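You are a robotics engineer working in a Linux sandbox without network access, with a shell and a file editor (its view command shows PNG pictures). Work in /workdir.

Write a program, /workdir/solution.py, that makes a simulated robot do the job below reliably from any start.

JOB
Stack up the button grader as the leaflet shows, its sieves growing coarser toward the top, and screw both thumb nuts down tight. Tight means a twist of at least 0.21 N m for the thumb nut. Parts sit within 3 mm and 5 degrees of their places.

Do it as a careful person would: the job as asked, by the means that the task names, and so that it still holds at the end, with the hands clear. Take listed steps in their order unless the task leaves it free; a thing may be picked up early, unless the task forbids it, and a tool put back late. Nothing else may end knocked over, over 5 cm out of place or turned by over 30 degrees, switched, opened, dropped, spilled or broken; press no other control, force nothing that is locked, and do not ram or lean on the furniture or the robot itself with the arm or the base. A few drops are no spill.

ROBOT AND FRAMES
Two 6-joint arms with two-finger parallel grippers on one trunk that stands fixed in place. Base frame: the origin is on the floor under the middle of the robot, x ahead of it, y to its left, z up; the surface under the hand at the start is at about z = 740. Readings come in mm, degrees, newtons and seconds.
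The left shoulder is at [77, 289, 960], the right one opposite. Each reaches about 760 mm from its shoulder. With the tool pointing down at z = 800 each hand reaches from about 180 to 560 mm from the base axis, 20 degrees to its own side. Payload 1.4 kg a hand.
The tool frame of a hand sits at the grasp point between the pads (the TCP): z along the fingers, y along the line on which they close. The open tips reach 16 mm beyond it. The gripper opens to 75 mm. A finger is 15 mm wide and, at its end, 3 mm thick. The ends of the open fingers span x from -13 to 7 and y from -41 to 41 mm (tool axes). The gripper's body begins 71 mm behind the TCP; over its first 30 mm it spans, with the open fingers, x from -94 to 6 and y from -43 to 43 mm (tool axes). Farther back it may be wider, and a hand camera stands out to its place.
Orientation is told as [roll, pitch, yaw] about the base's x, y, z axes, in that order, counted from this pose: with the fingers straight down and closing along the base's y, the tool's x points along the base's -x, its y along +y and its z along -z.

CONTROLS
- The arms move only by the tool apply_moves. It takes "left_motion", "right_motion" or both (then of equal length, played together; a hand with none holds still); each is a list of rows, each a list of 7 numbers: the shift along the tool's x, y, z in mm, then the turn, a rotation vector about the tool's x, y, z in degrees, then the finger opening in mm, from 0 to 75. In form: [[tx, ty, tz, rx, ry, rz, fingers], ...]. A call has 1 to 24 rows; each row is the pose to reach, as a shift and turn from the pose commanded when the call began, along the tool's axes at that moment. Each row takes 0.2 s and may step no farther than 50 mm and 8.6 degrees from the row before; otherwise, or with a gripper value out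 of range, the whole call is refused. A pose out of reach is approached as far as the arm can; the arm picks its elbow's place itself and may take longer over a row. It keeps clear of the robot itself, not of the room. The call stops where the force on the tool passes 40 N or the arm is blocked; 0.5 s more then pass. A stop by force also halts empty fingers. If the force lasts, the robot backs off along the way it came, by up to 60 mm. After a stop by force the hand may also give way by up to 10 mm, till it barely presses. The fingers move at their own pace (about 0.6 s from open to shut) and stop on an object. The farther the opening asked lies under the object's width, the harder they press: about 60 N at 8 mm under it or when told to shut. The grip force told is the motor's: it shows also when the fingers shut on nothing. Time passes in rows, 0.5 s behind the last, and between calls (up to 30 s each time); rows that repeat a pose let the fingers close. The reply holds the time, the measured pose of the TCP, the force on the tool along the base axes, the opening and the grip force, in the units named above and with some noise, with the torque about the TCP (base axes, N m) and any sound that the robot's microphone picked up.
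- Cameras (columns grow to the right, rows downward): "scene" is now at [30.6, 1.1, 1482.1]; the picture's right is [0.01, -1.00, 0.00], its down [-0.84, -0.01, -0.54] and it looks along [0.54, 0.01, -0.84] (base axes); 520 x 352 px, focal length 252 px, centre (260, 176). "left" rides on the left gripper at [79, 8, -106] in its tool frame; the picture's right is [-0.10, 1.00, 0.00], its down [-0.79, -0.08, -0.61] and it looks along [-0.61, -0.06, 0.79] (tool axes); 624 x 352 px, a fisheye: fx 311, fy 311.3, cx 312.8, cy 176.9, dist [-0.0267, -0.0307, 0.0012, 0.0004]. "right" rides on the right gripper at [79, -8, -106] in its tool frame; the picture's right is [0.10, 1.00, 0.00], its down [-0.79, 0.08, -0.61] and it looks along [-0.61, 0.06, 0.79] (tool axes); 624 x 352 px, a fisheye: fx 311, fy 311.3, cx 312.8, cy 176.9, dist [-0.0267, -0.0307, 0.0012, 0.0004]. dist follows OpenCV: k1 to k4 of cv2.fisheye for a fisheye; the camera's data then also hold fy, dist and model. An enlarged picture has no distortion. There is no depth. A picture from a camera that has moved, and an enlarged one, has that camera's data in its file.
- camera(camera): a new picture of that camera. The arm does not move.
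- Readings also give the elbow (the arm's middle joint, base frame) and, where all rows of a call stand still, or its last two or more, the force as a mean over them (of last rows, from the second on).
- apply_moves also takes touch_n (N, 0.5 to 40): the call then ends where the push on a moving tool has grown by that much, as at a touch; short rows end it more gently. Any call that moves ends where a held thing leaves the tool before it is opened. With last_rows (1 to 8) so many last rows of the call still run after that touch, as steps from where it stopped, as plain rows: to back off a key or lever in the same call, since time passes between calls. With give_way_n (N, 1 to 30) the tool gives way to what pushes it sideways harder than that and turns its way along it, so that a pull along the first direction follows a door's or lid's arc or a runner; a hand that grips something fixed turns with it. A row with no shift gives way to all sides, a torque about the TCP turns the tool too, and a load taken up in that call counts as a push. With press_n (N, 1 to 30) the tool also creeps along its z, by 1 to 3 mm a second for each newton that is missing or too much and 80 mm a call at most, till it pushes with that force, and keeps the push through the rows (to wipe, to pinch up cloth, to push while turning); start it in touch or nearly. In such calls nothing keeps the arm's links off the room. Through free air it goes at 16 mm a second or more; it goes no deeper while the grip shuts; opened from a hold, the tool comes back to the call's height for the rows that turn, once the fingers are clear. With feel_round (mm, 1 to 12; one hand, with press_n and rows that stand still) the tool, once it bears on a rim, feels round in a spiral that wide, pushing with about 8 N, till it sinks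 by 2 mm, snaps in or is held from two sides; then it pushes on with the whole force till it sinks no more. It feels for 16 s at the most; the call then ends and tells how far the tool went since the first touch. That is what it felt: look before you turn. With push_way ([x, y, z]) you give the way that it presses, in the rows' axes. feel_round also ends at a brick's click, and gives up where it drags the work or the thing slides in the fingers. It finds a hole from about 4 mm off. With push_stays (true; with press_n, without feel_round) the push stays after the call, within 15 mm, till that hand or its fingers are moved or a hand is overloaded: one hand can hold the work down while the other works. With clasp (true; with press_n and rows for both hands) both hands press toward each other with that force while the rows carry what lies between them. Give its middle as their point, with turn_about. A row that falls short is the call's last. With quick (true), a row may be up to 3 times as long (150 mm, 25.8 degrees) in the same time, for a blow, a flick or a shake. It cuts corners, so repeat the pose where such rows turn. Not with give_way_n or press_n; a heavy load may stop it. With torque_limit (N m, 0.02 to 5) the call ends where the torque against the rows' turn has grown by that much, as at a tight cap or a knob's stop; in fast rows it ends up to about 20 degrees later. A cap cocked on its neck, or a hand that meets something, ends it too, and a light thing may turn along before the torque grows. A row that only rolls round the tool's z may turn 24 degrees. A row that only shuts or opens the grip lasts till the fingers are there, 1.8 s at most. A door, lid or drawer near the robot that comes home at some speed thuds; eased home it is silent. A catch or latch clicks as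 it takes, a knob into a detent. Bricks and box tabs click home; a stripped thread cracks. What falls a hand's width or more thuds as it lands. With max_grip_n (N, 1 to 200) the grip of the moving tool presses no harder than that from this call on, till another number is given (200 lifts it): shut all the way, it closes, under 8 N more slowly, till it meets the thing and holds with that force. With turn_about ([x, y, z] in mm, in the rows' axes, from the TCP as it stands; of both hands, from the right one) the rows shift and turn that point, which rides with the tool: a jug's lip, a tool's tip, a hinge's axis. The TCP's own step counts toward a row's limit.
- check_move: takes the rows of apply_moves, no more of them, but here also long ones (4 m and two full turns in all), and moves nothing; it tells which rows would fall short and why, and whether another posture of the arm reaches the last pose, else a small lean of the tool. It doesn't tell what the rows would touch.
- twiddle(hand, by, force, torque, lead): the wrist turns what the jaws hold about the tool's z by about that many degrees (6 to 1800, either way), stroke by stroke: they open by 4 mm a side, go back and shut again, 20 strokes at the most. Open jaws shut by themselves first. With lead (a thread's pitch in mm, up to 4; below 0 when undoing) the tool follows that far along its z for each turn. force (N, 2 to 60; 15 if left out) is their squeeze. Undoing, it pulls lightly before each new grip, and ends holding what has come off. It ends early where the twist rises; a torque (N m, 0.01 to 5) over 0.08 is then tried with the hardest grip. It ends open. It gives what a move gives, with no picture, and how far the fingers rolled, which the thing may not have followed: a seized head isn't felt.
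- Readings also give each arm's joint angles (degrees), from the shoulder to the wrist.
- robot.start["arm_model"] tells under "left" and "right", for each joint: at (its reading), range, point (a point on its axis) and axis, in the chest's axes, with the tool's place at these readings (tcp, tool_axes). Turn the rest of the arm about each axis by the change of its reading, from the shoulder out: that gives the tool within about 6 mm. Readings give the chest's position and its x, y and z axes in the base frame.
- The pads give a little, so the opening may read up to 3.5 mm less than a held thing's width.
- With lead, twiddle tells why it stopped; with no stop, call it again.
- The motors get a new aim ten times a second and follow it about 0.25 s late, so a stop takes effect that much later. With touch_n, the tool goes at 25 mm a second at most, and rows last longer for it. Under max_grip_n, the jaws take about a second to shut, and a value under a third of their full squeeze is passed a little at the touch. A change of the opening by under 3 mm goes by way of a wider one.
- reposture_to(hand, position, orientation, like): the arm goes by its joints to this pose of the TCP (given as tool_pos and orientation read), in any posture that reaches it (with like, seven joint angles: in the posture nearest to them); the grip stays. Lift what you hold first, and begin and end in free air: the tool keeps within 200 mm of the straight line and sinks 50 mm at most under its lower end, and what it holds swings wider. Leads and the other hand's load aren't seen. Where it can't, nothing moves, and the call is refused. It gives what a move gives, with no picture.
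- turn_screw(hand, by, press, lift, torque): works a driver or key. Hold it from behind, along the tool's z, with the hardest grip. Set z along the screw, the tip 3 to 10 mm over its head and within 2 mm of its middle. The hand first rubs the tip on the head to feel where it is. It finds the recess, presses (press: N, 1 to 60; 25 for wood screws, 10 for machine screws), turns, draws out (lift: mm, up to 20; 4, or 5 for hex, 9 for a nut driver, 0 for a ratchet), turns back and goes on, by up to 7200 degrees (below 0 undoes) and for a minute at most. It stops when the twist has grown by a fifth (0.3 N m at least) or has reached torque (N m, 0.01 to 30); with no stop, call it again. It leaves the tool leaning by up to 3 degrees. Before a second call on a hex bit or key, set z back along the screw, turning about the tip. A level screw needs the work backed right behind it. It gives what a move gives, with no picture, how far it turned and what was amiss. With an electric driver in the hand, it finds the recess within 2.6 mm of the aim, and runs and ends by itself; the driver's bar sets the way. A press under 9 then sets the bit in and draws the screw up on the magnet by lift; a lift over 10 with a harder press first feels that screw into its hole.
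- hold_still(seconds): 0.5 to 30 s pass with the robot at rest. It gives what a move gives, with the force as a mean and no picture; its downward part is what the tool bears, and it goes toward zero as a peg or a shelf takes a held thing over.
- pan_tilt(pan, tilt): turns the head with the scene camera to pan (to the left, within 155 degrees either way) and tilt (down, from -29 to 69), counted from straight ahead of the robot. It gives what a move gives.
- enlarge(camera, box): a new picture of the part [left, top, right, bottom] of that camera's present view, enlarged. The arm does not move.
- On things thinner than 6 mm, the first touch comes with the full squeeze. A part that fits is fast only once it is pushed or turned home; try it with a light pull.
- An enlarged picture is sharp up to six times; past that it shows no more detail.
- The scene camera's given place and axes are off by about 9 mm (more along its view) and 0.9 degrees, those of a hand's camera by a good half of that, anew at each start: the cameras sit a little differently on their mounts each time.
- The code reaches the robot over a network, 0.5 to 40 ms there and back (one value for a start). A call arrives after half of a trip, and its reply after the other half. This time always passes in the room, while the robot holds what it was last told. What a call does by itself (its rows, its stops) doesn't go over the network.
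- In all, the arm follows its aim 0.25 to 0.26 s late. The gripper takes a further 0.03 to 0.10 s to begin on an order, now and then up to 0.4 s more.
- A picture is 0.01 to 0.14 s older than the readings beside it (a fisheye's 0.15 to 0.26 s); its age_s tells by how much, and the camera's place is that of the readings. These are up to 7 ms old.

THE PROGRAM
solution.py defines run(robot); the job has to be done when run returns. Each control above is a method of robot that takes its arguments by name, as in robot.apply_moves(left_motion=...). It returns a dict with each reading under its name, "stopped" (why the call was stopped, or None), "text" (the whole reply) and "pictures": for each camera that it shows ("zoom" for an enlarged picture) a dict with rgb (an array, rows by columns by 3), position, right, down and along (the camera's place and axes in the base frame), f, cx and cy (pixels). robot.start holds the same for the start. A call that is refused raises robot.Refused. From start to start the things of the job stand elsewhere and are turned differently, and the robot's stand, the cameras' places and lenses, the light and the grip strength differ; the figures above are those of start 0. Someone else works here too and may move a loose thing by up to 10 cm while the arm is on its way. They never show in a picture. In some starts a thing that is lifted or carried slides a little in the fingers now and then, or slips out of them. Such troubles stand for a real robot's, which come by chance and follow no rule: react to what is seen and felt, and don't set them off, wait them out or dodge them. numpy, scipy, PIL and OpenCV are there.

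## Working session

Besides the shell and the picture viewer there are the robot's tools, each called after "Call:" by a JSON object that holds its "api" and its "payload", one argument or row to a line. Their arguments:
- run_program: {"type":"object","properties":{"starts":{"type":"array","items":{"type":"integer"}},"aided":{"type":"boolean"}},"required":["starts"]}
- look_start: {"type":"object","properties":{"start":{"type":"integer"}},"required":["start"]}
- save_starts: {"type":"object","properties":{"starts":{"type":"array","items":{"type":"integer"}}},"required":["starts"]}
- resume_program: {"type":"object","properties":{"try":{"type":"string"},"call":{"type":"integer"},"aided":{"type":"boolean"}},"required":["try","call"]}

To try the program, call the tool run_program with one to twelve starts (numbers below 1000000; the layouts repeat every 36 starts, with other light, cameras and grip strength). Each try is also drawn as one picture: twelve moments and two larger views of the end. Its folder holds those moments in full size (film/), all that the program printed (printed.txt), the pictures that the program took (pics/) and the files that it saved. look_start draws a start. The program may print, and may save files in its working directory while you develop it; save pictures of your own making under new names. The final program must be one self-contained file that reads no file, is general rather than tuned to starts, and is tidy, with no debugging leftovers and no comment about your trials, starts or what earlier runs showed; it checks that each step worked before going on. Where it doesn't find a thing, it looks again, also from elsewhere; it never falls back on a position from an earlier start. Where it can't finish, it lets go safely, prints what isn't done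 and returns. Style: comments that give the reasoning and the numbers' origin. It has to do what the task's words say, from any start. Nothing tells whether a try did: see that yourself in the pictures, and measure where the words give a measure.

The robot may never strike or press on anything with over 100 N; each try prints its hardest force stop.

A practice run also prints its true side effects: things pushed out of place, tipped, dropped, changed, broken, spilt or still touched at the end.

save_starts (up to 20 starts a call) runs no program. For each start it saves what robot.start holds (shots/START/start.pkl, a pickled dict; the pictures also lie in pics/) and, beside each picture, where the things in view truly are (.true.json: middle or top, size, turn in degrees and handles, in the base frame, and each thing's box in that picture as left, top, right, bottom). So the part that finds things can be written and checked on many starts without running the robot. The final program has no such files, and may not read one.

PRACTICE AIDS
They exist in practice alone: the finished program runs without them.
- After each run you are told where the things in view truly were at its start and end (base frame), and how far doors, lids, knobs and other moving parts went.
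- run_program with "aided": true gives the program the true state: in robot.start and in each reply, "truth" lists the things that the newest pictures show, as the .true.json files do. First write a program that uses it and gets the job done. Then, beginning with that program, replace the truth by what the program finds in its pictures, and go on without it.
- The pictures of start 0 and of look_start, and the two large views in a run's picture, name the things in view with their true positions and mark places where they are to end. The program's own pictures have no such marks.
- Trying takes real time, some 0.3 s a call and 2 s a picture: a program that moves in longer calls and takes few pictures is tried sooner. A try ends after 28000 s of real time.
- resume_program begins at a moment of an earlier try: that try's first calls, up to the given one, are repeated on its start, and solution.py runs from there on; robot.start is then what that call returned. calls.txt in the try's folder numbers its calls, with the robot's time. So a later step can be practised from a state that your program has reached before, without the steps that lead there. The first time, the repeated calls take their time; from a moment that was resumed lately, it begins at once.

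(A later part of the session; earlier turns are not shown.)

```bash
cd /workdir; cat dev/src/20_belief.py dev/src/30_eyes.py
```

```text
# -------------------------------------------------------------------------------- the filter

class Belief:
    """Everything that is only roughly known, with one covariance over all its errors."""

    def __init__(self):
        self.items, self.cov = [], np.zeros((0, 0))

    def enrol(self, item, sigma):
        item.slots = slice(len(self.cov), len(self.cov) + len(sigma))
        self.cov = block_diag(self.cov, np.diag(np.square(sigma)))
        self.items.append(item)

    def save(self):
        return [item.value for item in self.items], self.cov.copy()

    def restore(self, saved, error=None):
        """Go back to a saved belief, corrected by error if one is given."""
        self.cov = saved[1].copy()
        for item, value in zip(self.items, saved[0]):
            item.value = value if error is None else item.corrected(value, error[item.slots])


class Frame:
    """A pose relative to a parent; its error is a small move in its own axes."""

    def __init__(self, belief, parent, value, sigma):
        self.belief, self.parent, self.value = belief, parent, value
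        belief.enrol(self, sigma)

    @staticmethod
    def corrected(value, error):
        return value @ nudge(error)

    def pose(self):
        return self.value if self.parent is None else self.parent.pose() @ self.value

    def jacobian(self):
        """How all errors of the belief move this frame."""
        if self.parent is None:
            result = np.zeros((6, len(self.belief.cov)))
        else:
            result = transfer(self.value) @ self.parent.jacobian()
        result[:, self.slots] += np.eye(6)
        return result

    def loosen(self, sigma, keep=1.0):
        """Become less sure by sigma, keeping only a share of the present error."""
        cov = self.belief.cov
        cov[self.slots] *= keep
        cov[:, self.slots] *= keep
        cov[self.slots, self.slots] += np.diag(np.square(sigma))

    def put(self, parent, value, sigma):
        self.parent, self.value = parent, value
        self.loosen(sigma, keep=0.0)


def loose(shift, angle):
    return np.array([shift] * 3 + [angle] * 3, float)


def sliding(shift, angle):
    """The doubt about a thing that stands flat on something."""
    return np.array([shift, shift, 0.05, 0.03, 0.03, angle])


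class Part(Frame):
    """A piece of the grader. Its parent is nothing (on the table), a hand or the base."""

    def __init__(self, belief, name, shape, level=0.0):
        super().__init__(belief, None, np.eye(4), np.zeros(6))
        self.name, self.shape, self.level = name, shape, level
        self.known = False


# ------------------------------------------------------------------------------------ seeing

# A pixel's tone is (log red/green, log blue/green, log brightness) less the same for the table's
# wood, which cancels each camera's cast and gain. In pictures of the parts, the hues of a paint
# lie along a short line: (one end, other end, radius, darkest, brightest). Black plastic has a
# second look where its flanks mirror the wood.
PAINTS = {'pink': [((0.42, 0.38), (0.8, 0.78), 0.16, -1.4, 0.4)],
          'purple': [((0, 0.5), (0, 0.92), 0.13, -1.4, 0.4)],
          'teal': [((-0.45, 0.02), (-1.35, 0.12), 0.11, -1.5, 0.3)],
          'orange': [((0.2, -0.33), (0.33, -1.05), 0.14, -1.4, 0.5)],
          'brass': [((0.05, -0.45), (0.13, -0.85), 0.19, -1.4, 0.7)],
          'grey': [((-0.21, 0.25), (-0.18, 0.22), 0.09, -0.6, 0.8)],
          'white': [((-0.19, 0.23), (-0.15, 0.19), 0.09, -0.25, 0.8)],
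          'green': [((-0.42, 0.2), (-0.21, 0.08), 0.08, -1.7, -0.15)],
          'dark': [((-0.19, 0.27), (-0.1, 0.14), 0.09, -3, -0.55),
                   ((-0.1, 0.14), (0, 0), 0.08, -3, -1.15)],
          'wood': [((-0.02, 0.02), (0.03, -0.03), 0.08, -0.6, 0.6)]}
GOOD_FIT = 0.5      # share of an outline on edges: true fits give about 0.8, false ones under 0.3

# The table is mapped in cells of 2 mm over all that the hands can reach.
CELL = 2.0
GRID = np.stack(np.meshgrid(np.arange(160, 800, CELL), np.arange(-540, 540, CELL),
                            indexing='ij'), axis=-1)


def camera_pose(picture):
    left, _, right = np.linalg.svd(np.c_[picture['right'], picture['down'], picture['along']])
    return pose(picture['position'], left @ right)


def sample(layer, pixels, blend=cv2.INTER_LINEAR, border=cv2.BORDER_REPLICATE):
    pixels = pixels.astype(np.float32)
    return cv2.remap(layer, pixels[..., 0], pixels[..., 1], blend, borderMode=border)


class Camera(Frame):
    def __init__(self, belief, name, picture, parent, value, sigma):
        super().__init__(belief, parent, value, sigma)
        self.name, self.wood = name, None
        self.focal, self.centre = picture['f'], np.array([picture['cx'], picture['cy']])
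        self.size = np.array(picture['rgb'].shape[1::-1])
        self.fisheye = picture.get('model') == 'fisheye'

    def box(self, points):
        """The part of the plain picture that holds the points, at most six times enlarged."""
        local = carry(inverse(self.pose()), points)
        off_axis = np.arctan2(length(local[:, :2]), local[:, 2]).clip(0, 1.2)
        radius = self.focal * (off_axis if self.fisheye else np.tan(off_axis))
        pixels = (self.centre + unit(local[:, :2]) * radius[:, None]).clip(0, self.size)
        half = np.maximum(np.ptp(pixels, axis=0), self.size / 6) / 2
        if self.fisheye:        # comes back square anyway
            half = np.minimum(half.max(), [200, 176])
        middle = ((pixels.min(0) + pixels.max(0)) / 2).clip(half, self.size - half)
        return [float(value) for value in (*(middle - half), *(middle + half))]


class Sight:
    """One enlarged, and so undistorted, picture."""

    def __init__(self, picture, camera):
        self.camera, self.focal = camera, picture['f']
        self.centre = np.array([picture['cx'], picture['cy']]) - 0.5
        self.image = cv2.GaussianBlur(picture['rgb'].astype(np.float32), (0, 0), 0.8)
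        self.size = np.array(self.image.shape[1::-1])
        log = np.log(self.image + 12)
        tone = np.dstack([log[..., 0] - log[..., 1], log[..., 2] - log[..., 1], log.mean(-1)])
        if camera.wood is None:
            camera.wood = self.find_wood(tone[::4, ::4].reshape(-1, 3))
        self.tone, self.layers = tone - camera.wood, {}

    @staticmethod
    def find_wood(tones):
        """Close in on the commonest tone near that of pale wood under white light."""
        wood = np.float32([0.2, -0.28, 4.9])
        for radius in (0.2, 0.14, 0.1, 0.07):
            near = (length(tones[:, :2] - wood[:2]) < radius) & (tones[:, 2] > 4.2)
            if near.mean() > 0.05:
                wood = np.median(tones[near], axis=0)
                wood[2] = np.quantile(tones[near, 2], 0.75)     # some of it lies in shadow
        return wood

    def painted(self, colour):
        """From 0 to 1, how well each pixel matches a paint."""
        if colour not in self.layers:
            layer, light = np.float32(0), self.tone[..., 2]
            for start, end, radius, darkest, brightest in PAINTS[colour]:
                hue, line = self.tone[..., :2] - np.float32(start), np.float32(end) - start
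                along = np.clip(hue @ line / (line @ line), 0, 1)
                match = np.minimum(1.5 - length(hue - along[..., None] * line) / radius,
                                   1 + np.minimum(light - darkest, brightest - light) / 0.2)
                layer = np.maximum(layer, match.clip(0, 1))
            self.layers[colour] = np.float32(layer)
        return self.layers[colour]

    def pixels(self, local):
        return self.centre + self.focal * local[..., :2] / np.maximum(local[..., 2:], 1e-3)

    def from_above(self, colour, height):
        """A paint's matches laid out on the table's grid, for things of that height."""
        points = np.dstack([GRID, np.full(GRID.shape[:2], TABLE + height)])
        pixels = self.pixels(carry(inverse(self.camera.pose()), points)).clip(-9, 2000)
        return sample(self.painted(colour), pixels, border=cv2.BORDER_CONSTANT)


class Outline:
    """Where a picture should show a thing's edges, and how they move with the thing."""

    def __init__(self, sight, thing, scene):
        self.sight, self.thing, shape = sight, thing, thing.shape
        place = thing.pose()
        self.seen = inverse(sight.camera.pose()) @ place
        eye = inverse(self.seen)[:3, 3]
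        self.scale = sight.focal / length(eye)                  # pixels to the mm
        points, ways = shape.edges(eye, max(9 / self.scale, 1.0))
        rays = eye - points
        side = unit(np.cross(ways, rays))
        outward = (pierced(shape.painted, points - 0.3 * side, rays, -9, 9, 0).astype(int)
                   - pierced(shape.painted, points + 0.3 * side, rays, -9, 9, 0))
        side[outward < 0] *= -1
        local = carry(self.seen, points)
        pixels = sight.pixels(local)
        keep = (local[:, 2] > 30) & ((pixels > 3) & (pixels < sight.size - 4)).all(1)
        keep &= ~pierced(shape.solids, points, rays, 0, 1, 0.25)
        for other, other_place in scene:
            if other is not thing and keep.any():
                keep[keep] = ~self.hidden(points[keep], eye, other, inverse(other_place) @ place)
        self.border = outward[keep] != 0                        # paint on one side only
        self.in_view = self.border.sum() / max(1, (outward != 0).sum())
        across = (side[keep] @ self.seen[:3, :3].T)[:, :2]
        self.pixels, self.normals = pixels[keep], unit(across)
        gain = sight.focal / (local[keep, 2] * length(across))
        # Columns: the thing's six moves, then a swelling of its border by glare and blur.
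        self.slopes = np.c_[gain[:, None] * side[keep],
                            gain[:, None] * np.radians(np.cross(points, side))[keep], self.border]

    @staticmethod
    def hidden(points, eye, other, into):
        points, eye = carry(into, points), carry(into, [eye])[0]
        rays, shape = eye - points, other.shape
        if isinstance(other, Part):
            if not Tube(0, shape.radius, 0, shape.height).pierced(points, rays, 0, 1, 0).any():
                return np.zeros(len(points), bool)
            return pierced(shape.solids, points, rays, 0, 1, 0.25)
        return pierced(shape.solids, points, rays, 0, 1, -1.5)  # fingers are known less well

    def search(self, reach):
        """Find the picture's edge near each point: its offset and how much to trust it.

        From far off only a step out of the thing's paint counts; from close by any edge does.
        """
        steps = np.arange(-reach - 3, reach + 3.01, 0.5)
        lines = self.pixels[:, None] + steps[:, None] * self.normals[:, None]
        tones = sample(self.sight.image, lines, cv2.INTER_CUBIC)
        paint = sample(self.sight.painted(self.thing.shape.colour), lines)
        slope = length(tones[:, 7:-3] - tones[:, 3:-7]) / 2
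        middle, steps = slope[:, 1:-1], steps[6:-6]
        peak = (middle >= slope[:, :-2]) & (middle > slope[:, 2:]) & (middle > 1.5)
        step_out, close = np.clip(paint[:, 1:-11] - paint[:, 11:-1], 0, 1), reach <= 3
        strength = peak * middle / (middle + 5) * np.where(self.border[:, None],
                                                           step_out + 0.15 * close, 0.4 * close)
        rows = np.arange(len(lines))
        best = (strength * np.exp(-(steps / reach) ** 2)).argmax(1)
        before, top, after = (slope[rows, best + k] for k in range(3))
        self.trust = strength[rows, best]
        self.offsets = steps[best] + np.clip(
            0.25 * (before - after) / np.minimum(before - 2 * top + after, -1e-6), -0.5, 0.5)
        self.inside = paint[:, :paint.shape[1] // 2].max(1)

    def score(self):
        """The share of the border that lies on an edge with the right paint inside."""
        if not self.border.any():
            return 0.0
        self.search(2)
        hit = (self.trust > 0) & (abs(self.offsets) < 1.4) & (self.inside > 0.25)
        return hit[self.border].mean()

    def contrast(self, reach):
        """For every shift of up to reach quarter-size pixels: paint inside less paint outside."""
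        small = cv2.resize(self.sight.painted(self.thing.shape.colour), None, fx=0.25, fy=0.25,
                           interpolation=cv2.INTER_AREA)
        small = np.pad(small, reach + 4, mode='edge')
        total = np.zeros((2 * reach + 1,) * 2)
        for sign in (1, -1):
            spots = (self.pixels - sign * 7 * self.normals)[self.border]
            for x, y in ((spots + 0.5) // 4 + 4).astype(int):
                total += sign * small[y:y + 2 * reach + 1, x:x + 2 * reach + 1]
        return total


class Eyes:
    """Takes pictures and corrects the belief by them."""

    def __init__(self, robot, belief, parts):
        self.robot, self.belief, self.parts = robot, belief, parts
        self.grippers, self.table, self.clear = [], None, None

    def shoot(self, camera, points):
        reply = self.robot.enlarge(camera=camera.name, box=camera.box(points))
        return Sight(reply['pictures']['zoom'], camera)

    @staticmethod
    def around(parts, margin):
        """The corners of a box about each part."""
        corners = []
        for part in parts:
            x, y = part.shape.radius + margin, (16 if part.shape is BAR else 0) + margin
            y = y if part.shape is BAR else x
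            corners.append(carry(part.pose(), list(itertools.product(
                (-x, x), (-y, y), (-margin / 2, part.shape.height + margin / 2)))))
        return np.vstack(corners)

    def outlines(self, sight, things):
        scene = [(other, other.pose()) for other in self.parts if other.known]
        scene += [(hand, hand.pose()) for hand in self.grippers]
        return [Outline(sight, thing, scene) for thing in things]

    def doubt(self, sight, outlines):
        """How the belief's errors move each thing before the camera, and the covariance of that.

        To it comes what no belief explains: shapes true to a tenth of a millimetre, and borders
        that swell or shrink by some tenths of a pixel.
        """
        camera = sight.camera.jacobian()
        link = np.vstack([np.r_[line.thing.jacobian() - transfer(line.seen) @ camera,
                                np.zeros((1, camera.shape[1]))] for line in outlines])
        noise = np.concatenate([np.r_[loose(0.08, 0.1), math.hypot(0.4, 0.12 * line.scale)]
                                for line in outlines])
        return link, link @ self.belief.cov @ link.T + np.diag(noise ** 2)

    def absorb(self, sight, things):
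        """An iterated Kalman update by the things' edges; gives each thing's score."""
        belief, unsure = self.belief, 1.0
        saved, error = belief.save(), np.zeros(len(self.belief.cov))
        for round_ in range(10):
            outlines = [line for line in self.outlines(sight, things) if line.border.any()]
            if not outlines:
                belief.restore(saved)
                return dict.fromkeys(things, 0.0)
            link, spread = self.doubt(sight, outlines)
            slopes = block_diag(*(line.slopes for line in outlines))
            owner = np.repeat(np.arange(len(outlines)), [len(line.pixels) for line in outlines])
            blur = np.sqrt(((slopes @ spread) * slopes).sum(1))
            blur = np.array([np.quantile(blur[owner == k], 0.9) for k in range(len(outlines))])
            reach = np.maximum(2, np.clip(3 * blur, 3, 30) * unsure).round()
            if round_ == 0 and blur.min() > 5:
                # Too unsure to tell edges apart: first slide all outlines together.
                cells = int(min(3.5 * blur.max(), 160) / 4)
                total = sum(line.contrast(cells) for line in outlines)
                slide = 4 * (np.array(np.unravel_index(total.argmax(), total.shape))[::-1] - cells)
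                offsets = np.concatenate([line.normals @ slide for line in outlines])
                trust, reach = np.ones(len(offsets)), np.full(len(outlines), 200.0)
            else:
                for line, far in zip(outlines, reach):
                    line.search(far)
                offsets = np.concatenate([line.offsets for line in outlines])
                trust = np.concatenate([line.trust for line in outlines])
                unsure *= 0.64
            prior, moves = -link @ error, np.zeros(len(spread))
            for narrow in (1.2, 0.6, 0.36, 0.24, 0.2):      # outliers count less and less
                miss = (offsets - slopes @ moves) / np.maximum(0.8, narrow * reach[owner])
                weight = trust / (1 + miss ** 2) ** 2 / np.clip(0.15 * reach[owner], 0.5, 8) ** 2
                facts = slopes.T @ (weight[:, None] * slopes)
                blend = np.linalg.inv(np.eye(len(spread)) + facts @ spread)
                pull = blend @ (slopes.T @ (weight * offsets) - facts @ prior)
                moves = prior + spread @ pull
            error = saved[1] @ link.T @ pull
            belief.restore(saved, error)
            if round_ >= 2 and reach.max() <= 2 and abs(slopes @ moves).mean() < 0.3:
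                break
        cov = belief.cov - belief.cov @ link.T @ blend @ facts @ link @ belief.cov
        belief.cov = (cov + cov.T) / 2
        return {line.thing: line.score() for line in self.outlines(sight, things)}

    def recover(self, sight, part):
        """Fit a part afresh that is not quite where it should be; keep the fit if it is good."""
        saved = self.belief.save()
        for shift, angle in ((3, 3), (12, 8)):
            part.loosen(sliding(shift, angle) if part.parent is None else loose(shift / 2, angle))
            if self.absorb(sight, [part])[part] >= GOOD_FIT:
                return True
            self.belief.restore(saved)
        return False

    def study(self, sight, wanted=()):
        """Fit all that a picture shows well enough; tells whether the wanted parts fitted."""
        shown = {line.thing: line for line in
                 self.outlines(sight, [part for part in self.parts if part.known])
                 if line.border.sum() >= 10 and (line.in_view > 0.2 or line.thing in wanted)}
        things, saved = list(shown), self.belief.save()
        scores = self.absorb(sight, things)
        fitted = [thing for thing in things if scores[thing] >= GOOD_FIT]
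        if len(fitted) < len(things):
            self.belief.restore(saved)
            self.absorb(sight, fitted)
        for part, line in shown.items():
            if part not in fitted and (part in wanted or line.in_view > 0.6):
                if self.recover(sight, part):
                    fitted.append(part)
                elif part.parent is None and line.in_view > 0.6:
                    line.search(3)
                    part.known = line.inside[line.border].mean() > 0.3    # else it has gone
        return all(thing in fitted for thing in wanted)

    def map_table(self, sights):
        """Mark the bare wood, and as the table all that the largest stretch of it spans."""
        wood = np.max([sight.from_above('wood', 0) for sight in sights], axis=0)
        self.clear = cv2.blur(wood, (3, 3)) > 0.4
        broad = cv2.morphologyEx(np.uint8(self.clear), cv2.MORPH_OPEN, np.ones((9, 9)))
        _, labels, sizes, _ = cv2.connectedComponentsWithStats(broad)
        if len(sizes) < 2:
            raise Trouble('the table is not to be seen')
        spots = cv2.findNonZero(np.uint8(labels == 1 + sizes[1:, cv2.CC_STAT_AREA].argmax()))
        self.table = cv2.fillConvexPoly(0 * broad, cv2.convexHull(spots), 1) > 0

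    @staticmethod
    def stencil(part, yaw):
        """A part's painted top and a strip around it, as weights on the table's grid."""
        span = np.arange(-62, 63) * CELL
        spots = np.stack(np.meshgrid(span, span, indexing='ij'), -1)
        out = footprint(part, spin(yaw), spots)
        rim = 8 if 'sieve' in part.name else 99                 # the wood shows through a mesh
        inner, outer = (out < 0) & (out > -rim), (out > 6) & (out < 16)
        return np.float32(inner / inner.sum() - outer / outer.sum())

    def candidates(self, part, sights):
        """The likeliest places for a part that no known part takes up, best first."""
        shape = part.shape
        height = {BASE: 13, LID: 10, NUT: 17}.get(shape, shape.height)

        def layer(colour, z):
            return np.max([sight.from_above(colour, z) for sight in sights], axis=0)
        paint = layer(shape.colour, height)
        yaws = range(0, 180, 10) if shape in (BASE, BAR) else [0]
        match = np.array([cv2.filter2D(paint, -1, self.stencil(part, yaw)) for yaw in yaws])
        match *= cv2.dilate(np.uint8(self.table), np.ones((21, 21)))    # may overhang the edge
        if shape is LID:        # its black knob tells it from the pan
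            match = (match + np.minimum(match, cv2.blur(layer('dark', 24), (7, 7)))) / 2
        for other in self.parts:
            if other.known and other.pose()[2, 3] < TABLE + 5:
                match[:, footprint(other) < min(shape.radius, 16) - 6] = 0
        for _ in range(4):
            k, i, j = np.unravel_index(match.argmax(), match.shape)
            if match[k, i, j] < 0.15:
                return
            yield pose([*GRID[i, j], TABLE]) @ spin(yaws[k])
            match[:, length(GRID - GRID[i, j]) < 25] = 0

    def find(self, part, sights):
        """Try the likely places of a part, each in a close picture of its own."""
        saved = self.belief.save()
        for place in self.candidates(part, sights):
            part.put(None, place, sliding(6, 6))
            sight = self.shoot(sights[0].camera, self.around([part], 25))
            if self.absorb(sight, [part])[part] >= GOOD_FIT:
                part.known = True
                return
            self.belief.restore(saved)


def footprint(part, place=None, points=GRID, spread=False):
    """How far spots on the table lie outside a part's ground plan.

    With spread the plan takes in what the part hides from the scene camera, some 0.6 of its
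    height behind it.
    """
    place = part.pose() if place is None else place
    if spread:
        behind = 0.6 * min(part.shape.height, 35) * unit(place[:2, 3])
        return np.minimum(footprint(part, place, points), footprint(part, place, points - behind))
    local = (points - place[:2, 3]) @ place[:2, :2]
    if part.shape in (BASE, BAR):
        over = abs(local) - ([85, 57.5] if part.shape is BASE else [83, 16])
        return length(over.clip(0)) + over.max(-1).clip(None, 0)
    return length(local) - part.shape.radius
```

```bash
cd /workdir; cat dev/src/40_arm.py dev/src/45_room.py dev/src/50_tmp.py
```

```text
# ---------------------------------------------------------------------------------- the arms

JOINTS = [0, 1, 3, 4, 5, 6]     # of the seven readings, the third is no joint
# Measured per joint, shoulder to wrist: stiffness (N m a degree), how far the command must lead
# before the joint gives, half the play between motor and link (degrees), and the droop in
# degrees for each 100 mm of lever that the gripper's weight has.
STIFFNESS = np.radians([80, 80, 80, 5, 5, 5])
FRICTION = np.array([0.25, 0.75, 0.55, 0.45, 0.58, 0.4])
PLAY = np.array([0.15, 0.04, 0.025, 0.06, 0.08, 0.04])
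DROOP = np.array([0, 0.14, -0.1, 0.5, 0.8, 0])
SLIGHT = np.array([0.02, 0.02, 0.025, 0.05, 0.06, 0.15])    # turns worth 0.2 mm at the fingers
EASY = np.array([0, 30, 90, 30, 90, 0.0])                   # mid-range posture, elbow up


class Chain:
    """The arm as its readings have it, for many postures at once."""

    def __init__(self, model, chest):
        self.axes = unit(np.array(model['axis'])[JOINTS])
        self.points = np.array(model['point'])[JOINTS] + chest
        self.zero, self.limits = np.array(model['at'])[JOINTS], np.array(model['range'])[JOINTS].T
        left, _, right = np.linalg.svd(np.array(model['tool_axes']).T)
        self.tool = pose(np.add(model['tcp'], chest), left @ right)
        self.screws = np.zeros((6, 4, 4))
        for screw, axis, point in zip(self.screws, self.axes, self.points):
            screw[:3, :3], screw[:3, 3] = skew(axis), np.cross(point, axis)

    def forward(self, angles):
        """The tool's pose, and how it shifts and turns for a degree of each joint."""
        swing = np.radians(angles - self.zero)[..., None, None]
        steps = (np.eye(4) + np.sin(swing) * self.screws
                 + (1 - np.cos(swing)) * (self.screws @ self.screws))
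        for k in range(1, 6):
            steps[..., k, :, :] = steps[..., k - 1, :, :] @ steps[..., k, :, :]
        tool = steps[..., 5, :, :] @ self.tool
        axes = (steps[..., :3, :3] @ self.axes[..., None])[..., 0]
        arms = tool[..., None, :3, 3] - carry(steps, self.points[:, None])[..., 0, :]
        return tool, np.swapaxes(np.concatenate([np.radians(np.cross(axes, arms)), axes], -1),
                                 -1, -2)

    def solve(self, goals, seed=None):
        """Joint angles for each pose by damped Newton steps; NaN where there are none."""
        angles = np.tile(EASY if seed is None else seed, (len(goals), 1))
        if seed is None:
            wrist = carry(goals, [[-44, 0, -168]])[:, 0] - self.points[0]
            angles[:, 0] = self.axes[0, 2] * np.degrees(np.arctan2(wrist[:, 1], wrist[:, 0]))
        busy = np.arange(len(goals))
        for _ in range(30):
            tool, slopes = self.forward(angles[busy])
            miss, back = gap(tool, goals[busy]), np.swapaxes(slopes, 1, 2)
            step = np.linalg.solve(back @ slopes + 1e-3 * np.eye(6), back @ miss[..., None])[..., 0]
            step *= np.minimum(1, 20 / (abs(step).max(1, keepdims=True) + 1e-9))
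            # Under 16 degrees the elbow would flip over.
            angles[busy] = np.maximum(angles[busy] + step, [-400, -400, 16, -400, 1, -400])
            busy = busy[abs(miss).max(1) > 2e-3]
            if not len(busy):
                break
        angles[busy] = np.nan
        return angles

    def strain(self, angles):
        """A cost for postures near the joints' ends, a straight elbow or a folded wrist."""
        room = np.minimum(angles - self.limits[0], self.limits[1] - angles).min(-1)
        room = np.minimum(room, angles[..., 2] - 24)
        cost = (np.exp((12 - room.clip(0)) / 6) + ((angles[..., 4] - 90) / 55) ** 4
                + ((angles[..., 4] - 90) / 80) ** 2)
        return np.where(room > 6, cost, np.inf)


class Links:
    """The true end of an arm: its base sits askew, and its joints are offset, loose and droop.

    The spreads are those found by comparing hand pictures of the table with the readings.
    """

    def __init__(self, belief, chain):
        self.chain, self.shoulder = chain, pose(chain.points[0])
        self.root = Frame(belief, None, self.shoulder @ nudge([0, 0, -2, 0, -0.9, 0]),
                          [9, 9, 3, 0.35, 0.5, 0.35])
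        self.value = np.r_[np.zeros(6), PLAY, DROOP]
        belief.enrol(self, np.r_[0.8, 0.8, 0.8, 2.2, 2.2, 2.2, 0.01 + PLAY / 3,
                                 0, 0.1, 0.2, 0.35, 0.2, 0])
        self.motors, self.slack = chain.zero.copy(), np.zeros(6)

    @staticmethod
    def corrected(value, error):
        return value + error

    def play(self):
        return np.maximum(self.value[6:12], 0.005)

    def follow(self, motors):
        """A motor that turns back first crosses the play: slack runs from -1 to 1."""
        self.slack = np.clip(self.slack + (motors - self.motors) / self.play(), -1, 1)
        self.motors = motors

    def levers(self, angles):
        """The lever of the gripper's weight on each joint, in 100 mm."""
        tool, slopes = self.chain.forward(angles)
        weight = (tool[..., :3, :3] @ [-44, 0, -110])[..., None]
        rise = (np.degrees(slopes[..., 2, :]) + slopes[..., 3, :] * weight[..., 1, :]
                - slopes[..., 4, :] * weight[..., 0, :])
        return -rise / 100

    def bend(self, angles):
        return self.value[:6] + self.value[12:] * self.levers(angles)

    def angles(self):
        return self.motors + self.bend(self.motors) - self.value[6:12] * self.slack

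    def footing(self):
        return self.root.pose() @ inverse(self.shoulder)

    def pose(self):
        return self.footing() @ self.chain.forward(self.angles())[0]

    def jacobian(self):
        tool, slopes = self.chain.forward(self.angles())
        slopes = np.kron(np.eye(2), tool[:3, :3].T) @ slopes
        result = transfer(inverse(self.shoulder) @ tool) @ self.root.jacobian()
        result[:, self.slots] += np.c_[slopes, -slopes * self.slack,
                                       slopes * self.levers(self.motors)]
        return result


def tool_reading(reply, name):
    axes = Rotation.from_euler('xyz', reply[name + '_orientation'], degrees=True).as_matrix()
    return pose(reply[name + '_tool_pos'], axes @ DOWN)


def line_between(start, end, pace):
    """Poses on a straight way, at most pace mm apart, that ease in at the end."""
    step = gap(start, end)
    far = max(length(step[:3]), 4 * length(step[3:]))       # 4 mm count as much as a degree
    marks, stride = [far], 2.0
    while marks[-1] > stride + 1:
        marks.append(marks[-1] - stride)
        stride = min(pace, 2.5 * stride)
    return [shifted(start, step * mark / (far + 1e-9)) for mark in reversed(marks)]


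class Gripper(Frame):
    """The fingers. As a parent, it holds a part."""

    shape = gripper(75.0)


class Arm:
    """One arm with its gripper and camera. Goals are true poses of the fingers."""

    WANDER = loose(0.5, 0.1)    # what the model of Links leaves unexplained between postures

    def __init__(self, robot, belief, name):
        self.robot, self.name, self.side = robot, name, 1 if name == 'left' else -1
        start = robot.start
        self.chain = Chain(start['arm_model'][name], start['chest position'])
        self.links = Links(belief, self.chain)
        self.wander = Frame(belief, self.links, np.eye(4), self.WANDER)
        self.hand = Gripper(belief, self.wander, np.eye(4), loose(0.7, 0.25))
        self.command, picture = tool_reading(start, name), start['pictures'][name]
        self.camera = Camera(belief, name, picture, self.wander,
                             inverse(self.command) @ camera_pose(picture),
                             [3.5, 3.5, 6.5, 0.4, 0.4, 0.4])
        self.opening, self.width, self.held = 75.0, 75.0, None
        # A joint that last moved one way needs the lead middle + way * friction to go on. Both
        # change with the posture, so a small filter for each joint learns them as it moves.
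        self.way, self.lead = np.ones(6), np.c_[np.zeros(6), FRICTION]
        self.lead_cov = np.tile(np.diag([0.3, 0.1]) ** 2, (6, 1, 1))
        self.parked = False

    def pose(self):
        return self.hand.pose()

    def call(self, control, **arguments):
        reply = getattr(self.robot, control)(**arguments)
        # The pose is read more finely than the joint angles, so they are worked out from it.
        motors = np.array(reply[self.name + '_joint angles'])[JOINTS]
        exact = self.chain.solve(tool_reading(reply, self.name)[None], motors)[0]
        motors = exact if abs(exact - motors).max() < 0.5 else motors
        travel = length(motors - self.links.motors)
        self.links.follow(motors)
        keep = math.exp(-travel / 40)
        self.wander.value = nudge(keep * gap(np.eye(4), self.wander.value))
        self.wander.loosen(self.WANDER * math.sqrt(1.01 - keep ** 2), keep)
        self.lead_cov += np.diag([0.25, 0.06]) ** 2 * min(travel / 40 + 0.01, 1)
        width = reply[self.name + '_width']
        if abs(width - self.width) > 0.4:
            self.hand.shape = gripper(max(width, 0.0))
        self.width, self.reply = width, reply
        return reply

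    def reposture(self, goal, like):
        """Go by the joints to a pose as read. After it the commanded pose is known for sure."""
        angles = Rotation.from_matrix(goal[:3, :3] @ DOWN).as_euler('xyz', degrees=True)
        before = self.links.motors
        self.call('reposture_to', hand=self.name, position=goal[:3, 3].tolist(),
                  orientation=angles.tolist(), like=np.insert(like, 2, 0).tolist())
        moved = self.links.motors - before
        self.command, self.way = goal, np.where(abs(moved) > SLIGHT, np.sign(moved), self.way)

    def play_rows(self, commands, **limits):
        """Send commanded poses, in as many calls as it takes."""
        self.parked = False
        for first in range(0, len(commands), 24):
            batch = commands[first:first + 24]
            rows = np.c_[gap(np.eye(4), inverse(self.command) @ batch), [self.opening] * len(batch)]
            reply = self.call('apply_moves', **{self.name + '_motion': rows.tolist()}, **limits)
            self.command = batch[-1]
            if reply['stopped']:
                self.command = tool_reading(reply, self.name)
                try:
                    self.reposture(self.command, self.links.motors)
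                except self.robot.Refused:
                    pass
                raise Trouble(f"the {self.name} arm stopped: {reply['stopped']}")

    def grip(self, opening, force=None):
        self.opening = float(opening)
        self.play_rows(self.command[None], **({'max_grip_n': force} if force else {}))

    def angles_for(self, goals):
        tip = inverse(self.wander.value @ self.hand.value)
        return self.chain.solve(inverse(self.links.footing()) @ np.array(goals) @ tip)

    def give(self, angles, force, torque):
        """How far the joints yield when the hand bears its load and pushes through its middle."""
        tool, slopes = self.chain.forward(angles)
        force, middle = np.array(force, float), np.zeros(3)
        if self.held:
            force[2] += self.held.shape.handling.weight
            middle = carry(self.held.value, [[0, 0, self.held.shape.height / 2]])[0]
        moment = np.cross(tool[..., :3, :3] @ middle, force) / 1000 + [0, 0, torque]
        return (np.degrees(force @ slopes[..., :3, :]) / 1000
                + (moment[..., None] * slopes[..., 3:, :]).sum(-2)) / STIFFNESS

    def drive(self, path, force=(0, 0, 0), torque=0.0, free=True):
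        """Follow true poses, one a row. Only moves through free air teach about the friction."""
        angles = self.angles_for(path)
        if not np.isfinite(angles).all():
            raise Trouble(f'a pose is out of the {self.name} arm\'s reach')
        anchor, ways = self.links.angles(), []
        for posture in angles:
            change = posture - anchor
            self.way = np.where(change * self.way < -SLIGHT, -self.way, self.way)
            pressing = change * self.way > 0
            anchor = np.where(pressing, posture, anchor)
            ways.append(self.way)
        give = self.give(angles, force, torque)
        aims = (angles - self.links.bend(angles) + give + self.lead[:, 0]
                + np.array(ways) * (self.lead[:, 1] + self.links.play()))
        aims = aims.clip(self.chain.limits[0] + 0.5, self.chain.limits[1] - 0.5)
        commands = [self.command]
        for command in self.chain.forward(aims)[0]:
            last, step = commands[-1], gap(commands[-1], command)
            count = int(max(length(step[:3]) / 45, length(step[3:]) / 8)) + 1    # a row's limits
            commands += [shifted(last, step * k / count) for k in range(1, count + 1)]
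        self.play_rows(np.array(commands[1:]))
        if free:
            self.learn(aims[-1] - give[-1] - self.links.motors, pressing)

    def learn(self, leads, pressing):
        for k in np.flatnonzero(pressing):
            row, cov = np.array([1, self.way[k]]), self.lead_cov[k]
            gain = cov @ row / (row @ cov @ row + (2 * SLIGHT[k]) ** 2)
            self.lead[k] += gain * np.clip(leads[k] - row @ self.lead[k], -2.5, 2.5)
            self.lead_cov[k] = cov - np.outer(gain, row @ cov)
        self.lead[:, 1] = self.lead[:, 1].clip(FRICTION / 2, FRICTION * 1.6)

    def go(self, goal, pace=15.0, **how):
        self.drive(line_between(self.pose(), goal, pace), **how)

    def settle(self, goal, within=0.5, tries=6):
        """Close in on a pose in free air; gives the miss that is left."""
        for attempt in range(tries + 1):
            miss = gap(self.pose(), goal)
            if attempt == tries or (length(miss[:3]) < within and length(miss[3:]) < within):
                return miss
            self.go(goal, 8.0)

    def park(self):
        """Beside the table, where the arm hides nothing from the scene camera."""
        if not self.parked:
            goal = pose([230, 470 * self.side, 990], aimed(40 * self.side, 0))
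            self.reposture(goal, self.chain.solve(goal[None])[0])
            self.parked = True


# ---------------------------------------------------------------------------------- planning

HEADINGS = np.arange(-120, 121, 8.0)
PITCHES = (0, 10, 20, 28, 35, 41, 46, 50)   # beyond 50 degrees the hand camera meets the table
FOREIGN_HEIGHT = 75     # allowed for whatever lies beside the work; clothes stand 65 mm high
TIPS = 12               # so many balls of hand_balls are fingertips


def hand_balls(opening, camera_side):
    """Balls (x, y, z, radius) that fill the hand, from the task's figures and from pictures."""
    def pair(x, y, z, radius):
        return [(x, side * (opening / 2 + y), z, radius) for side in (1, -1)]
    fingers = [(3.5, 1.5, 13, 3), (-3, 1.5, 11, 3), (2, 3, -2, 4), (-8, 3, -2, 4),
               (1, 5, -16, 5.5), (-14, 4, -16, 5.5), (-2, 9, -33, 9), (-22, 7, -33, 9),
               (-5, 13, -55, 13), (-28, 10, -55, 13), (-45, 8, -60, 10)]
    plate = [(x, y, -86, 17) for x in (-78, -55, -32, -9) for y in (-27, 0, 27)]
    wrist = [(-44, 0, -125, 36), (-44, 0, -168, 50), (-44, 0, -230, 45)]
    camera = [(86, 8 * camera_side, -115, 22), (50, 4 * camera_side, -125, 14), (15, 0, -130, 14)]
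    return np.array([ball for finger in fingers for ball in pair(*finger)] + plate + wrist + camera)


def load_balls(part):
    """Balls along the outside of a held part, in tool axes."""
    shape = part.shape
    if shape is BAR:
        centres, radius = [(x, y, 6) for x in np.linspace(-77, 77, 13) for y in (-10, 10)], 7
    elif shape.radius > 20:
        centres, radius = [(45 * math.cos(a), 45 * math.sin(a), z)
                           for a in np.radians(range(0, 360, 15)) for z in (6, 25)], 6
    else:
        centres, radius = [(0, 0, shape.height / 2)], shape.radius
    return np.c_[carry(part.value, centres), [radius] * len(centres)]


def hold_pose(handling, pitch, side=1):
    """The tool's pose in a part's axes. The middle of the pads lies at x = 1.5."""
    axes = aimed(0, pitch)
    return pose([0, side * handling.aside, handling.height] - axes @ [1.5, 0, handling.depth], axes)


def faced(place, headings):
    """A level part's pose at that place, for each heading."""
    return np.array([pose(place[:3, 3]) @ spin(heading) for heading in headings])


def headings_for(part, place):
    """Round parts may face any way; the bar must lie along its place, either way round."""
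    if part.shape is not BAR:
        return HEADINGS
    return (yaw_of(place) + np.array([180.0, 0])) % 360 - 180


class Room:
    """Knows what is in a hand's way, and chooses grips and routes that keep clear of it."""

    def __init__(self, parts):
        self.parts = parts
        self.foreign = np.full(GRID.shape[:2], 999.0)
        self.floor = np.ones(GRID.shape[:2], bool)

    def map(self, eyes):
        """All that is neither wood nor a part is foreign, save the drop in front of the table."""
        ours = np.any([footprint(part, spread=True) < 12 for part in self.parts if part.known], 0)
        other = cv2.morphologyEx(np.uint8(~eyes.clear & ~ours), cv2.MORPH_OPEN, np.ones((9, 9)))
        wood = cv2.morphologyEx(np.uint8(eyes.table & (eyes.clear | ours)), cv2.MORPH_OPEN,
                                np.ones((15, 15)))
        front = np.median(wood.argmax(0)[wood.any(0)]).astype(int)
        self.floor = eyes.table & (other == 0)
        self.floor[:front], other[:front + 10] = False, 0
        self.foreign = CELL * cv2.distanceTransform(1 - other, cv2.DIST_L2, 5)

    def gaps(self, tools, balls, skip=(), table=True):
        """For each pose and ball, the room left to the table and the parts."""
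        centres = carry(tools, balls[:, :3])
        gaps = centres[..., 2] - TABLE if table else np.full(centres.shape[:-1], 999.0)
        for part in self.parts:
            if part.known and part not in skip and not isinstance(part.parent, Gripper):
                local = carry(inverse(part.pose()), centres)
                near = ((length(local[..., :2]) < part.shape.radius + balls[:, 3] + 30)
                        & (local[..., 2] < part.shape.height + balls[:, 3] + 30))
                for solid in part.shape.solids:
                    gaps[near] = np.minimum(gaps[near], solid.distance(local[near]))
        return gaps - balls[:, 3]

    def foreign_gaps(self, tools, balls):
        centres = carry(tools, balls[:, :3])
        cell = ((centres[..., :2] - GRID[0, 0]) / CELL).clip(0, np.subtract(GRID.shape[:2], 1))
        beside = self.foreign[cell[..., 0].astype(int), cell[..., 1].astype(int)]
        return np.maximum(beside, centres[..., 2] - TABLE - FOREIGN_HEIGHT) - balls[:, 3]

    def costs(self, arm, tools, opening, touched, rise):
        """How awkward each pose is to reach from `rise` above; infinite if it cannot be done.

        The fingertips are meant to come close to the table and to the `touched` parts.
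        """
        costs = arm.chain.strain(arm.angles_for(tools))
        fine = np.isfinite(costs)
        if fine.any():
            tools, balls = tools[fine], hand_balls(opening, arm.side)
            top = arm.chain.strain(arm.angles_for(raised(tools, rise)))
            column = np.array([raised(tools, lift) for lift in np.arange(0, rise + 1, 12.0)])
            tips = self.gaps(column, balls[:TIPS], touched, table=False).min((0, 2))
            body = self.gaps(column, balls[TIPS:]).min((0, 2))
            risk = (2 * np.exp(-tips.clip(0) / 3) + 4 * np.exp(-body.clip(0) / 6)
                    + 1.5 * (self.foreign_gaps(tools, balls[TIPS:]).min(1) < 5))
            costs[fine] += np.where((tips > 0.5) & (body > 2), risk + top / 3, np.inf)
        return costs

    def rise_over(self, place):
        """How far a hand has to come straight down to a place: near the rods, past them."""
        near = length(place[:2, 3] - self.parts[0].pose()[:2, 3]) < 150
        return max(60.0, TABLE + ROD_TOP + 20 - place[2, 3]) if near else 60.0

    def end_costs(self, arm, part, hold, place):
        """The headings at which a part may be taken at, or let go at, a place, and their costs."""
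        headings, handling = headings_for(part, place), part.shape.handling
        touched = [part] + [other for other in self.parts
                            if other.parent is self.parts[0] and place[2, 3] > TABLE + 5]
        return headings, self.costs(arm, faced(place, headings) @ hold,
                                    handling.width + handling.play, touched, self.rise_over(place))

    def best_grip(self, arms, part, place):
        """The cheapest (cost, arm, hold, heading at the pick) that can bring a part to a place."""
        best, handling = (np.inf, None, None, None), part.shape.handling
        for arm, pitch, side in itertools.product(arms, PITCHES, (1, -1)[:1 + (handling.aside > 0)]):
            hold, cost = hold_pose(handling, pitch, side), (pitch / 45) ** 2
            if cost < best[0]:
                cost += self.end_costs(arm, part, hold, place)[1].min()
            if cost < best[0]:
                headings, costs = self.end_costs(arm, part, hold, part.pose())
                if cost + costs.min() < best[0]:
                    best = cost + costs.min(), arm, hold, headings[costs.argmin()]
        return best

    def route(self, arm, goal, margin=14.0):
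        """Poses on the straight way to a goal, each lifted just enough to keep the margin.

        Low, because a part that slips out then has less far to fall.
        """
        start, balls = arm.pose(), hand_balls(max(arm.opening, arm.width), arm.side)
        if arm.held:
            balls = np.r_[balls, load_balls(arm.held)]
        step = gap(start, goal)
        count = int(max(length(step[:3]) / 15, length(step[3:]) / 3)) + 2
        path = np.array([shifted(start, step * share) for share in np.linspace(0, 1, count)])
        lifts = np.arange(0, 250, 8.0)
        column = np.array([raised(path, lift) for lift in lifts])
        tight = np.minimum(self.gaps(column, balls), self.foreign_gaps(column, balls)).min(2) < margin
        need = (tight * (lifts[:, None] + 8)).max(0)
        # Rise early, by 30 mm a step, and never dip between two humps.
        apart = abs(np.arange(count)[:, None] - np.arange(count))
        need = (need - 30 * (apart - 1).clip(0)).max(1)
        need = np.minimum(np.maximum.accumulate(need), np.maximum.accumulate(need[::-1])[::-1])
        return raised(path, need)

WEIGHTS = {50: 0.5, 85: 1.0, 11: 0.05, 16: 0.3}


class Job:
    def __init__(self, robot):
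        self.robot, self.belief = robot, Belief()
        self.base = Part(self.belief, 'base', BASE)
        self.stack = [Part(self.belief, *entry) for entry in STACK]
        self.parts = [self.base, *self.stack]
        self.arms = [Arm(robot, self.belief, name) for name in ('left', 'right')]
        self.eyes = Eyes(robot, self.belief, self.parts)
        self.eyes.grippers = [arm.hand for arm in self.arms]

    def survey(self):
        return [self.eyes.shoot(self.scene, [(x + a, y + b, TABLE) for a in (-170, 170) for b in (-200, 200)])
                for x in (340, 620) for y in (0, -330, 330)]

    def do(self):
        for arm in self.arms:
            arm.park()
        self.robot.pan_tilt(pan=0, tilt=60)
        picture = self.robot.camera(camera='scene')['pictures']['scene']
        self.scene = Camera(self.belief, 'scene', picture, None, camera_pose(picture), [6, 6, 10, .7, .7, .7])
        sights = self.survey()
        for part in sorted(self.parts, key=lambda p: (p.shape is not LID, -p.shape.radius)):
            self.eyes.find(part, sights)
        NOTE('found', [p.name for p in self.parts if not p.known]); TRUTH(self)
        for arm in self.arms:
            s = arm.side
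            for (x, y, heading, pitch, width) in ((330, 190, -10, 0, 75), (400, 80, -60, 15, 40), (400, 230, 20, 25, 15), (330, 30, -30, -10, 60)):
                arm.opening = width
                arm.go(pose([x, s * y, 960], aimed(s * heading, pitch)), 30)
                arm.call('hold_still', seconds=0.5)
                cam = arm.camera.pose()
                sight = self.eyes.shoot(arm.camera, carry(cam, [(-.62, -.62, 1), (.62, .62, 1)]))
                self.eyes.study(sight, extra=[arm.hand])
                TRUTH(self)
            arm.park()


def run(robot):
    Job(robot).do()
```

```bash
cd /workdir; cat dev/harness.py dev/replay.py dev/lays.py dev/fits.py dev/mont.py dev/x_rec.py; ls runs; ls runs/012_* | head -40
```

```text
# ============================== development harness (never part of the final program)
import os, pickle, time, traceback, sys
np.set_printoptions(precision=2, suppress=True, linewidth=200)
class H: pass
H.n = 0; H.log = []; H.truth = None; H.pic = 0; H.out = None; H.t = 0; H.job = None; H.dir = '.'
def NOTE(*a):
    if H.out is None: H.out = open(H.dir + '/notes.txt', 'w')
    print(f'[{H.n} {H.t:.0f}s]', *[round(float(x), 2) if isinstance(x, (float, np.floating)) else x for x in a], file=H.out, flush=True)
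TN = {'base': 'grader base', 'lid': 'grader lid'}
def TRUTH(job, only=None):
    if not H.truth: return
    out = []
    for p in job.parts:
        if not p.known or (only and p not in only): continue
        c = carry(p.pose(), [[0, 0, p.shape.height / 2]])[0]
        ts = [t for t in H.truth if t['name'] == TN.get(p.name, p.name)]
        if not ts: continue
        t = min(ts, key=lambda t: length(np.array(t['centre']) - c)); d = c - t['centre']
        out.append(f"{p.name[:4]}({d[0]:.1f},{d[1]:.1f},{d[2]:.1f}" + (f" t{t['tilt']}" if t.get('tilt') else '') + ')')
    NOTE('  err', ' '.join(out))
class Spy:
    def __init__(s, robot): s.r = robot; s.start = robot.start; s.Refused = robot.Refused
    def __getattr__(s, name):
        if name.startswith('__') or name == 'r': raise AttributeError(name)
        def f(**k):
            try: r = getattr(s.r, name)(**k)
            except s.r.Refused as e:
                H.n += 1; NOTE('REFUSED', name, e); H.log.append((name, k, str(e))); raise
            H.n += 1; H.t = r.get('t', H.t)
            if r.get('truth'): H.truth = r['truth']
            if 'pictures' in r and r['pictures']:
                H.rgb = list(r['pictures'].values())[0]['rgb']; H.pic += 1
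            for ln in r.get('text', '').split('\n'):
                if name not in ('enlarge', 'camera') and not ln.startswith(('t:', 'left_', 'right_', 'chest', 'head pan', 'left joints', 'right joints')) and ln.strip(): NOTE('  TEXT', ln[:300])
            H.log.append((name, k, r)); return r
        return f
_absorb = Eyes.absorb
def absorb(self, sight, things):
    sc = _absorb(self, sight, things)
    sight.count = getattr(sight, 'count', 0) + 1
    NOTE(f'  fit p{H.pic}.{sight.count} {sight.camera.name} f={sight.focal:.0f}', ' '.join(f"{getattr(t, 'name', 'hand')[:4]}={v:.2f}" for t, v in sc.items()))
    im = np.clip(sight.image, 0, 255).astype(np.uint8)[..., ::-1].copy()
    for l in self.outlines(sight, things):
        if not len(l.pixels): continue
        l.search(2)
        for u, b, t, o in zip(l.pixels, l.border, l.trust, l.offsets):
            cv2.circle(im, (int(u[0] * 16), int(u[1] * 16)), 20, ((0, 255, 0) if b else (255, 255, 0)) if t > 0 and abs(o) < 1.4 else (0, 0, 255), -1, cv2.LINE_AA, 4)
    os.makedirs(H.dir + '/fit', exist_ok=True); cv2.imwrite(f'{H.dir}/fit/{H.pic}.{sight.count}.jpg', im)
    return sc
Eyes.absorb = absorb
_run = run
def run(robot):
    t0 = time.process_time()
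    try: _run(Spy(robot))
    except Exception: NOTE(traceback.format_exc()); print(traceback.format_exc()[-600:])
    finally:
        NOTE('cpu', time.process_time() - t0, 'pictures', H.pic)
        if H.dir == '.': pickle.dump((robot.start, H.log), open('log.pkl', 'wb'))
import sys,pickle,os,shutil
sys.path.insert(0,'/workdir')
import solution as S
class Done(BaseException): pass
class Fake:
    class Refused(Exception): pass
    def __init__(s,d): s.start,s.log=pickle.load(open(d+'/log.pkl','rb'));s.i=0
    def __getattr__(s,name):
        def f(**k):
            if s.i>=len(s.log) or s.log[s.i][0]!=name: print('replay ends at',s.i,name); raise Done()
            r=s.log[s.i][2];s.i+=1
            if isinstance(r,str): raise s.Refused(r)
            return r
        return f
if __name__=='__main__':
    S.H.dir='/workdir/pics/replay';shutil.rmtree(S.H.dir,ignore_errors=True);os.makedirs(S.H.dir)
    try: S.run(Fake(sys.argv[1]))
    except Done: pass
import sys,pickle,numpy as np,time
sys.path.insert(0,'/workdir')
import solution as S
LAY=pickle.load(open('/workdir/dev/layouts.pkl','rb'))
def job(n):
    class R: start=pickle.load(open(f'/workdir/shots/{n}/start.pkl','rb'))
    j=S.Job(R());used=[]
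    for p in j.parts:
        t=[t for t in LAY[n] if t['name']==S.TN.get(p.name,p.name) and t not in used]
        if t: t=t[0];used.append(t);p.put(None,S.pose([*t['centre'][:2],740])@S.spin(t['yaw']),S.sliding(.5,.7));p.known=True
    j.room=S.Room(j.parts)
    return j
def stroke(j,x):
    best=(0,)
    for arm in j.arms:
        for pitch in (0,10,20,28,35,41,46,50,56,62):
            pl=j.base.pose()@S.pose([x,0,166]);c=j.room.costs(arm,S.faced(pl,S.HEADINGS)@S.hold_pose(S.NUT.handling,pitch),40,j.parts,24)<3
            run=max(map(len,''.join('x' if k else ' ' for k in c).split() or ['']))
            if run*8-8>best[0]+16: best=(run*8-8,arm.name[0],pitch)
    return best
def feas(n,dx=0):
    j=job(n);j.base.value[0,3]-=dx;out=[]
    for k,p in enumerate(j.stack):
        x=0 if k<7 else 67*(1,-1)[k%2];seat=S.pose([x,0,p.level])
        if p.known:
            c,arm,hold,h=j.room.best_grip(j.arms,p,j.base.pose()@seat)
            out.append(f"{arm.name[0]}{S.tilt_of(hold@S.pose(axes=S.DOWN)):02.0f}:{c:<4.1f}" if arm else '  XX    ')
        else: out.append('   -    ')
        p.put(j.base,seat,np.zeros(6));p.known=True
    b=j.base.pose();return f"{n:2} ({b[0,3]:.0f},{b[1,3]:4.0f},{S.yaw_of(b)%180:3.0f}) "+' '.join(out)+f" {stroke(j,67)} {stroke(j,-67)}"
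if __name__=='__main__':
    import multiprocessing as mp
    with mp.Pool(2) as P:
        for o in P.imap(feas,range(20)): print(o)
import sys,cv2
from mont import mont
d=sys.argv[1];ids=sys.argv[2].split(',');cols=int(sys.argv[3]);size=int(sys.argv[4]) if len(sys.argv)>4 else None
mont([cv2.imread(f"{d}/fit/{i if '.' in i else i+'.1'}.jpg") for i in ids],cols,'/workdir/pics/a.png',size,ids)
import pickle,cv2,numpy as np,sys
def mont(ims,cols,out,size=None,labels=None):
    if size: ims=[cv2.resize(i,None,fx=size/max(i.shape[:2]),fy=size/max(i.shape[:2]),interpolation=cv2.INTER_AREA) for i in ims]
    H=max(i.shape[0] for i in ims);W=max(i.shape[1] for i in ims)
    rows=(len(ims)+cols-1)//cols
    M=np.zeros((rows*H,cols*W,3),np.uint8)
    for k,i in enumerate(ims):
        r,c=divmod(k,cols); M[r*H:r*H+i.shape[0],c*W:c*W+i.shape[1]]=i
        if labels: cv2.putText(M,str(labels[k]),(c*W+4,r*H+16),0,.5,(0,255,255),1)
    cv2.imwrite(out,M)
if __name__=='__main__':
    L=pickle.load(open(sys.argv[1]+'/log.pkl','rb'))
    idx=eval(sys.argv[2]); cols=int(sys.argv[3]); size=int(sys.argv[4]) if len(sys.argv)>4 else None
    mont([L[i]['pic']['rgb'][...,::-1] for i in idx],cols,'/workdir/pics/a.png',size,[f"{i} {L[i]['tag']}" for i in idx])

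VIEWS=((330, 200, -5, 0, 75), (390, 90, -65, 12, 40), (400, 200, 15, 20, 15), (300, 110, -35, 0, 55))
def _run(robot):
    j=Job(robot)
    for arm in j.arms: arm.park()
    robot.pan_tilt(pan=0, tilt=60)
    robot.camera(camera='scene')
    for r in range(4):
        for c in range(5):
            x=260+(c-2)*82;y=176+(r-1.5)*54
            robot.enlarge(camera='scene',box=[x-43.3,y-29.3,x+43.3,y+29.3])
    for arm in j.arms:
        s=arm.side
        for (x, y, heading, pitch, width) in VIEWS:
            arm.opening = width
            arm.go(pose([x, s * y, 960], aimed(s * heading, pitch)), 30)
            arm.call('hold_still', seconds=0.5)
            j.eyes.shoot(arm.camera, carry(arm.camera.pose(), [(-.62, -.62, 1), (.62, .62, 1)]))
        arm.park()
002_start0
003_start0
004_start0
005_start0
006_start3
006_start6
006_start9
007_start0
007_start15
008_start5
009_start1
010_start1
011_start1
011_start14
011_start6
012_start10
012_start13
012_start14
012_start16
012_start19
012_start2
012_start4
012_start45
012_start5
012_start8
runs/012_start10:
calls.txt
film
film.png
log.pkl
notes.txt
pics
printed.txt
solution.py

runs/012_start13:
calls.txt
film
film.png
log.pkl
notes.txt
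pics
printed.txt
solution.py

runs/012_start14:
calls.txt
film
film.png
log.pkl
notes.txt
pics
printed.txt
solution.py

runs/012_start16:
calls.txt
film
film.png
log.pkl
notes.txt
pics
printed.txt
solution.py
```

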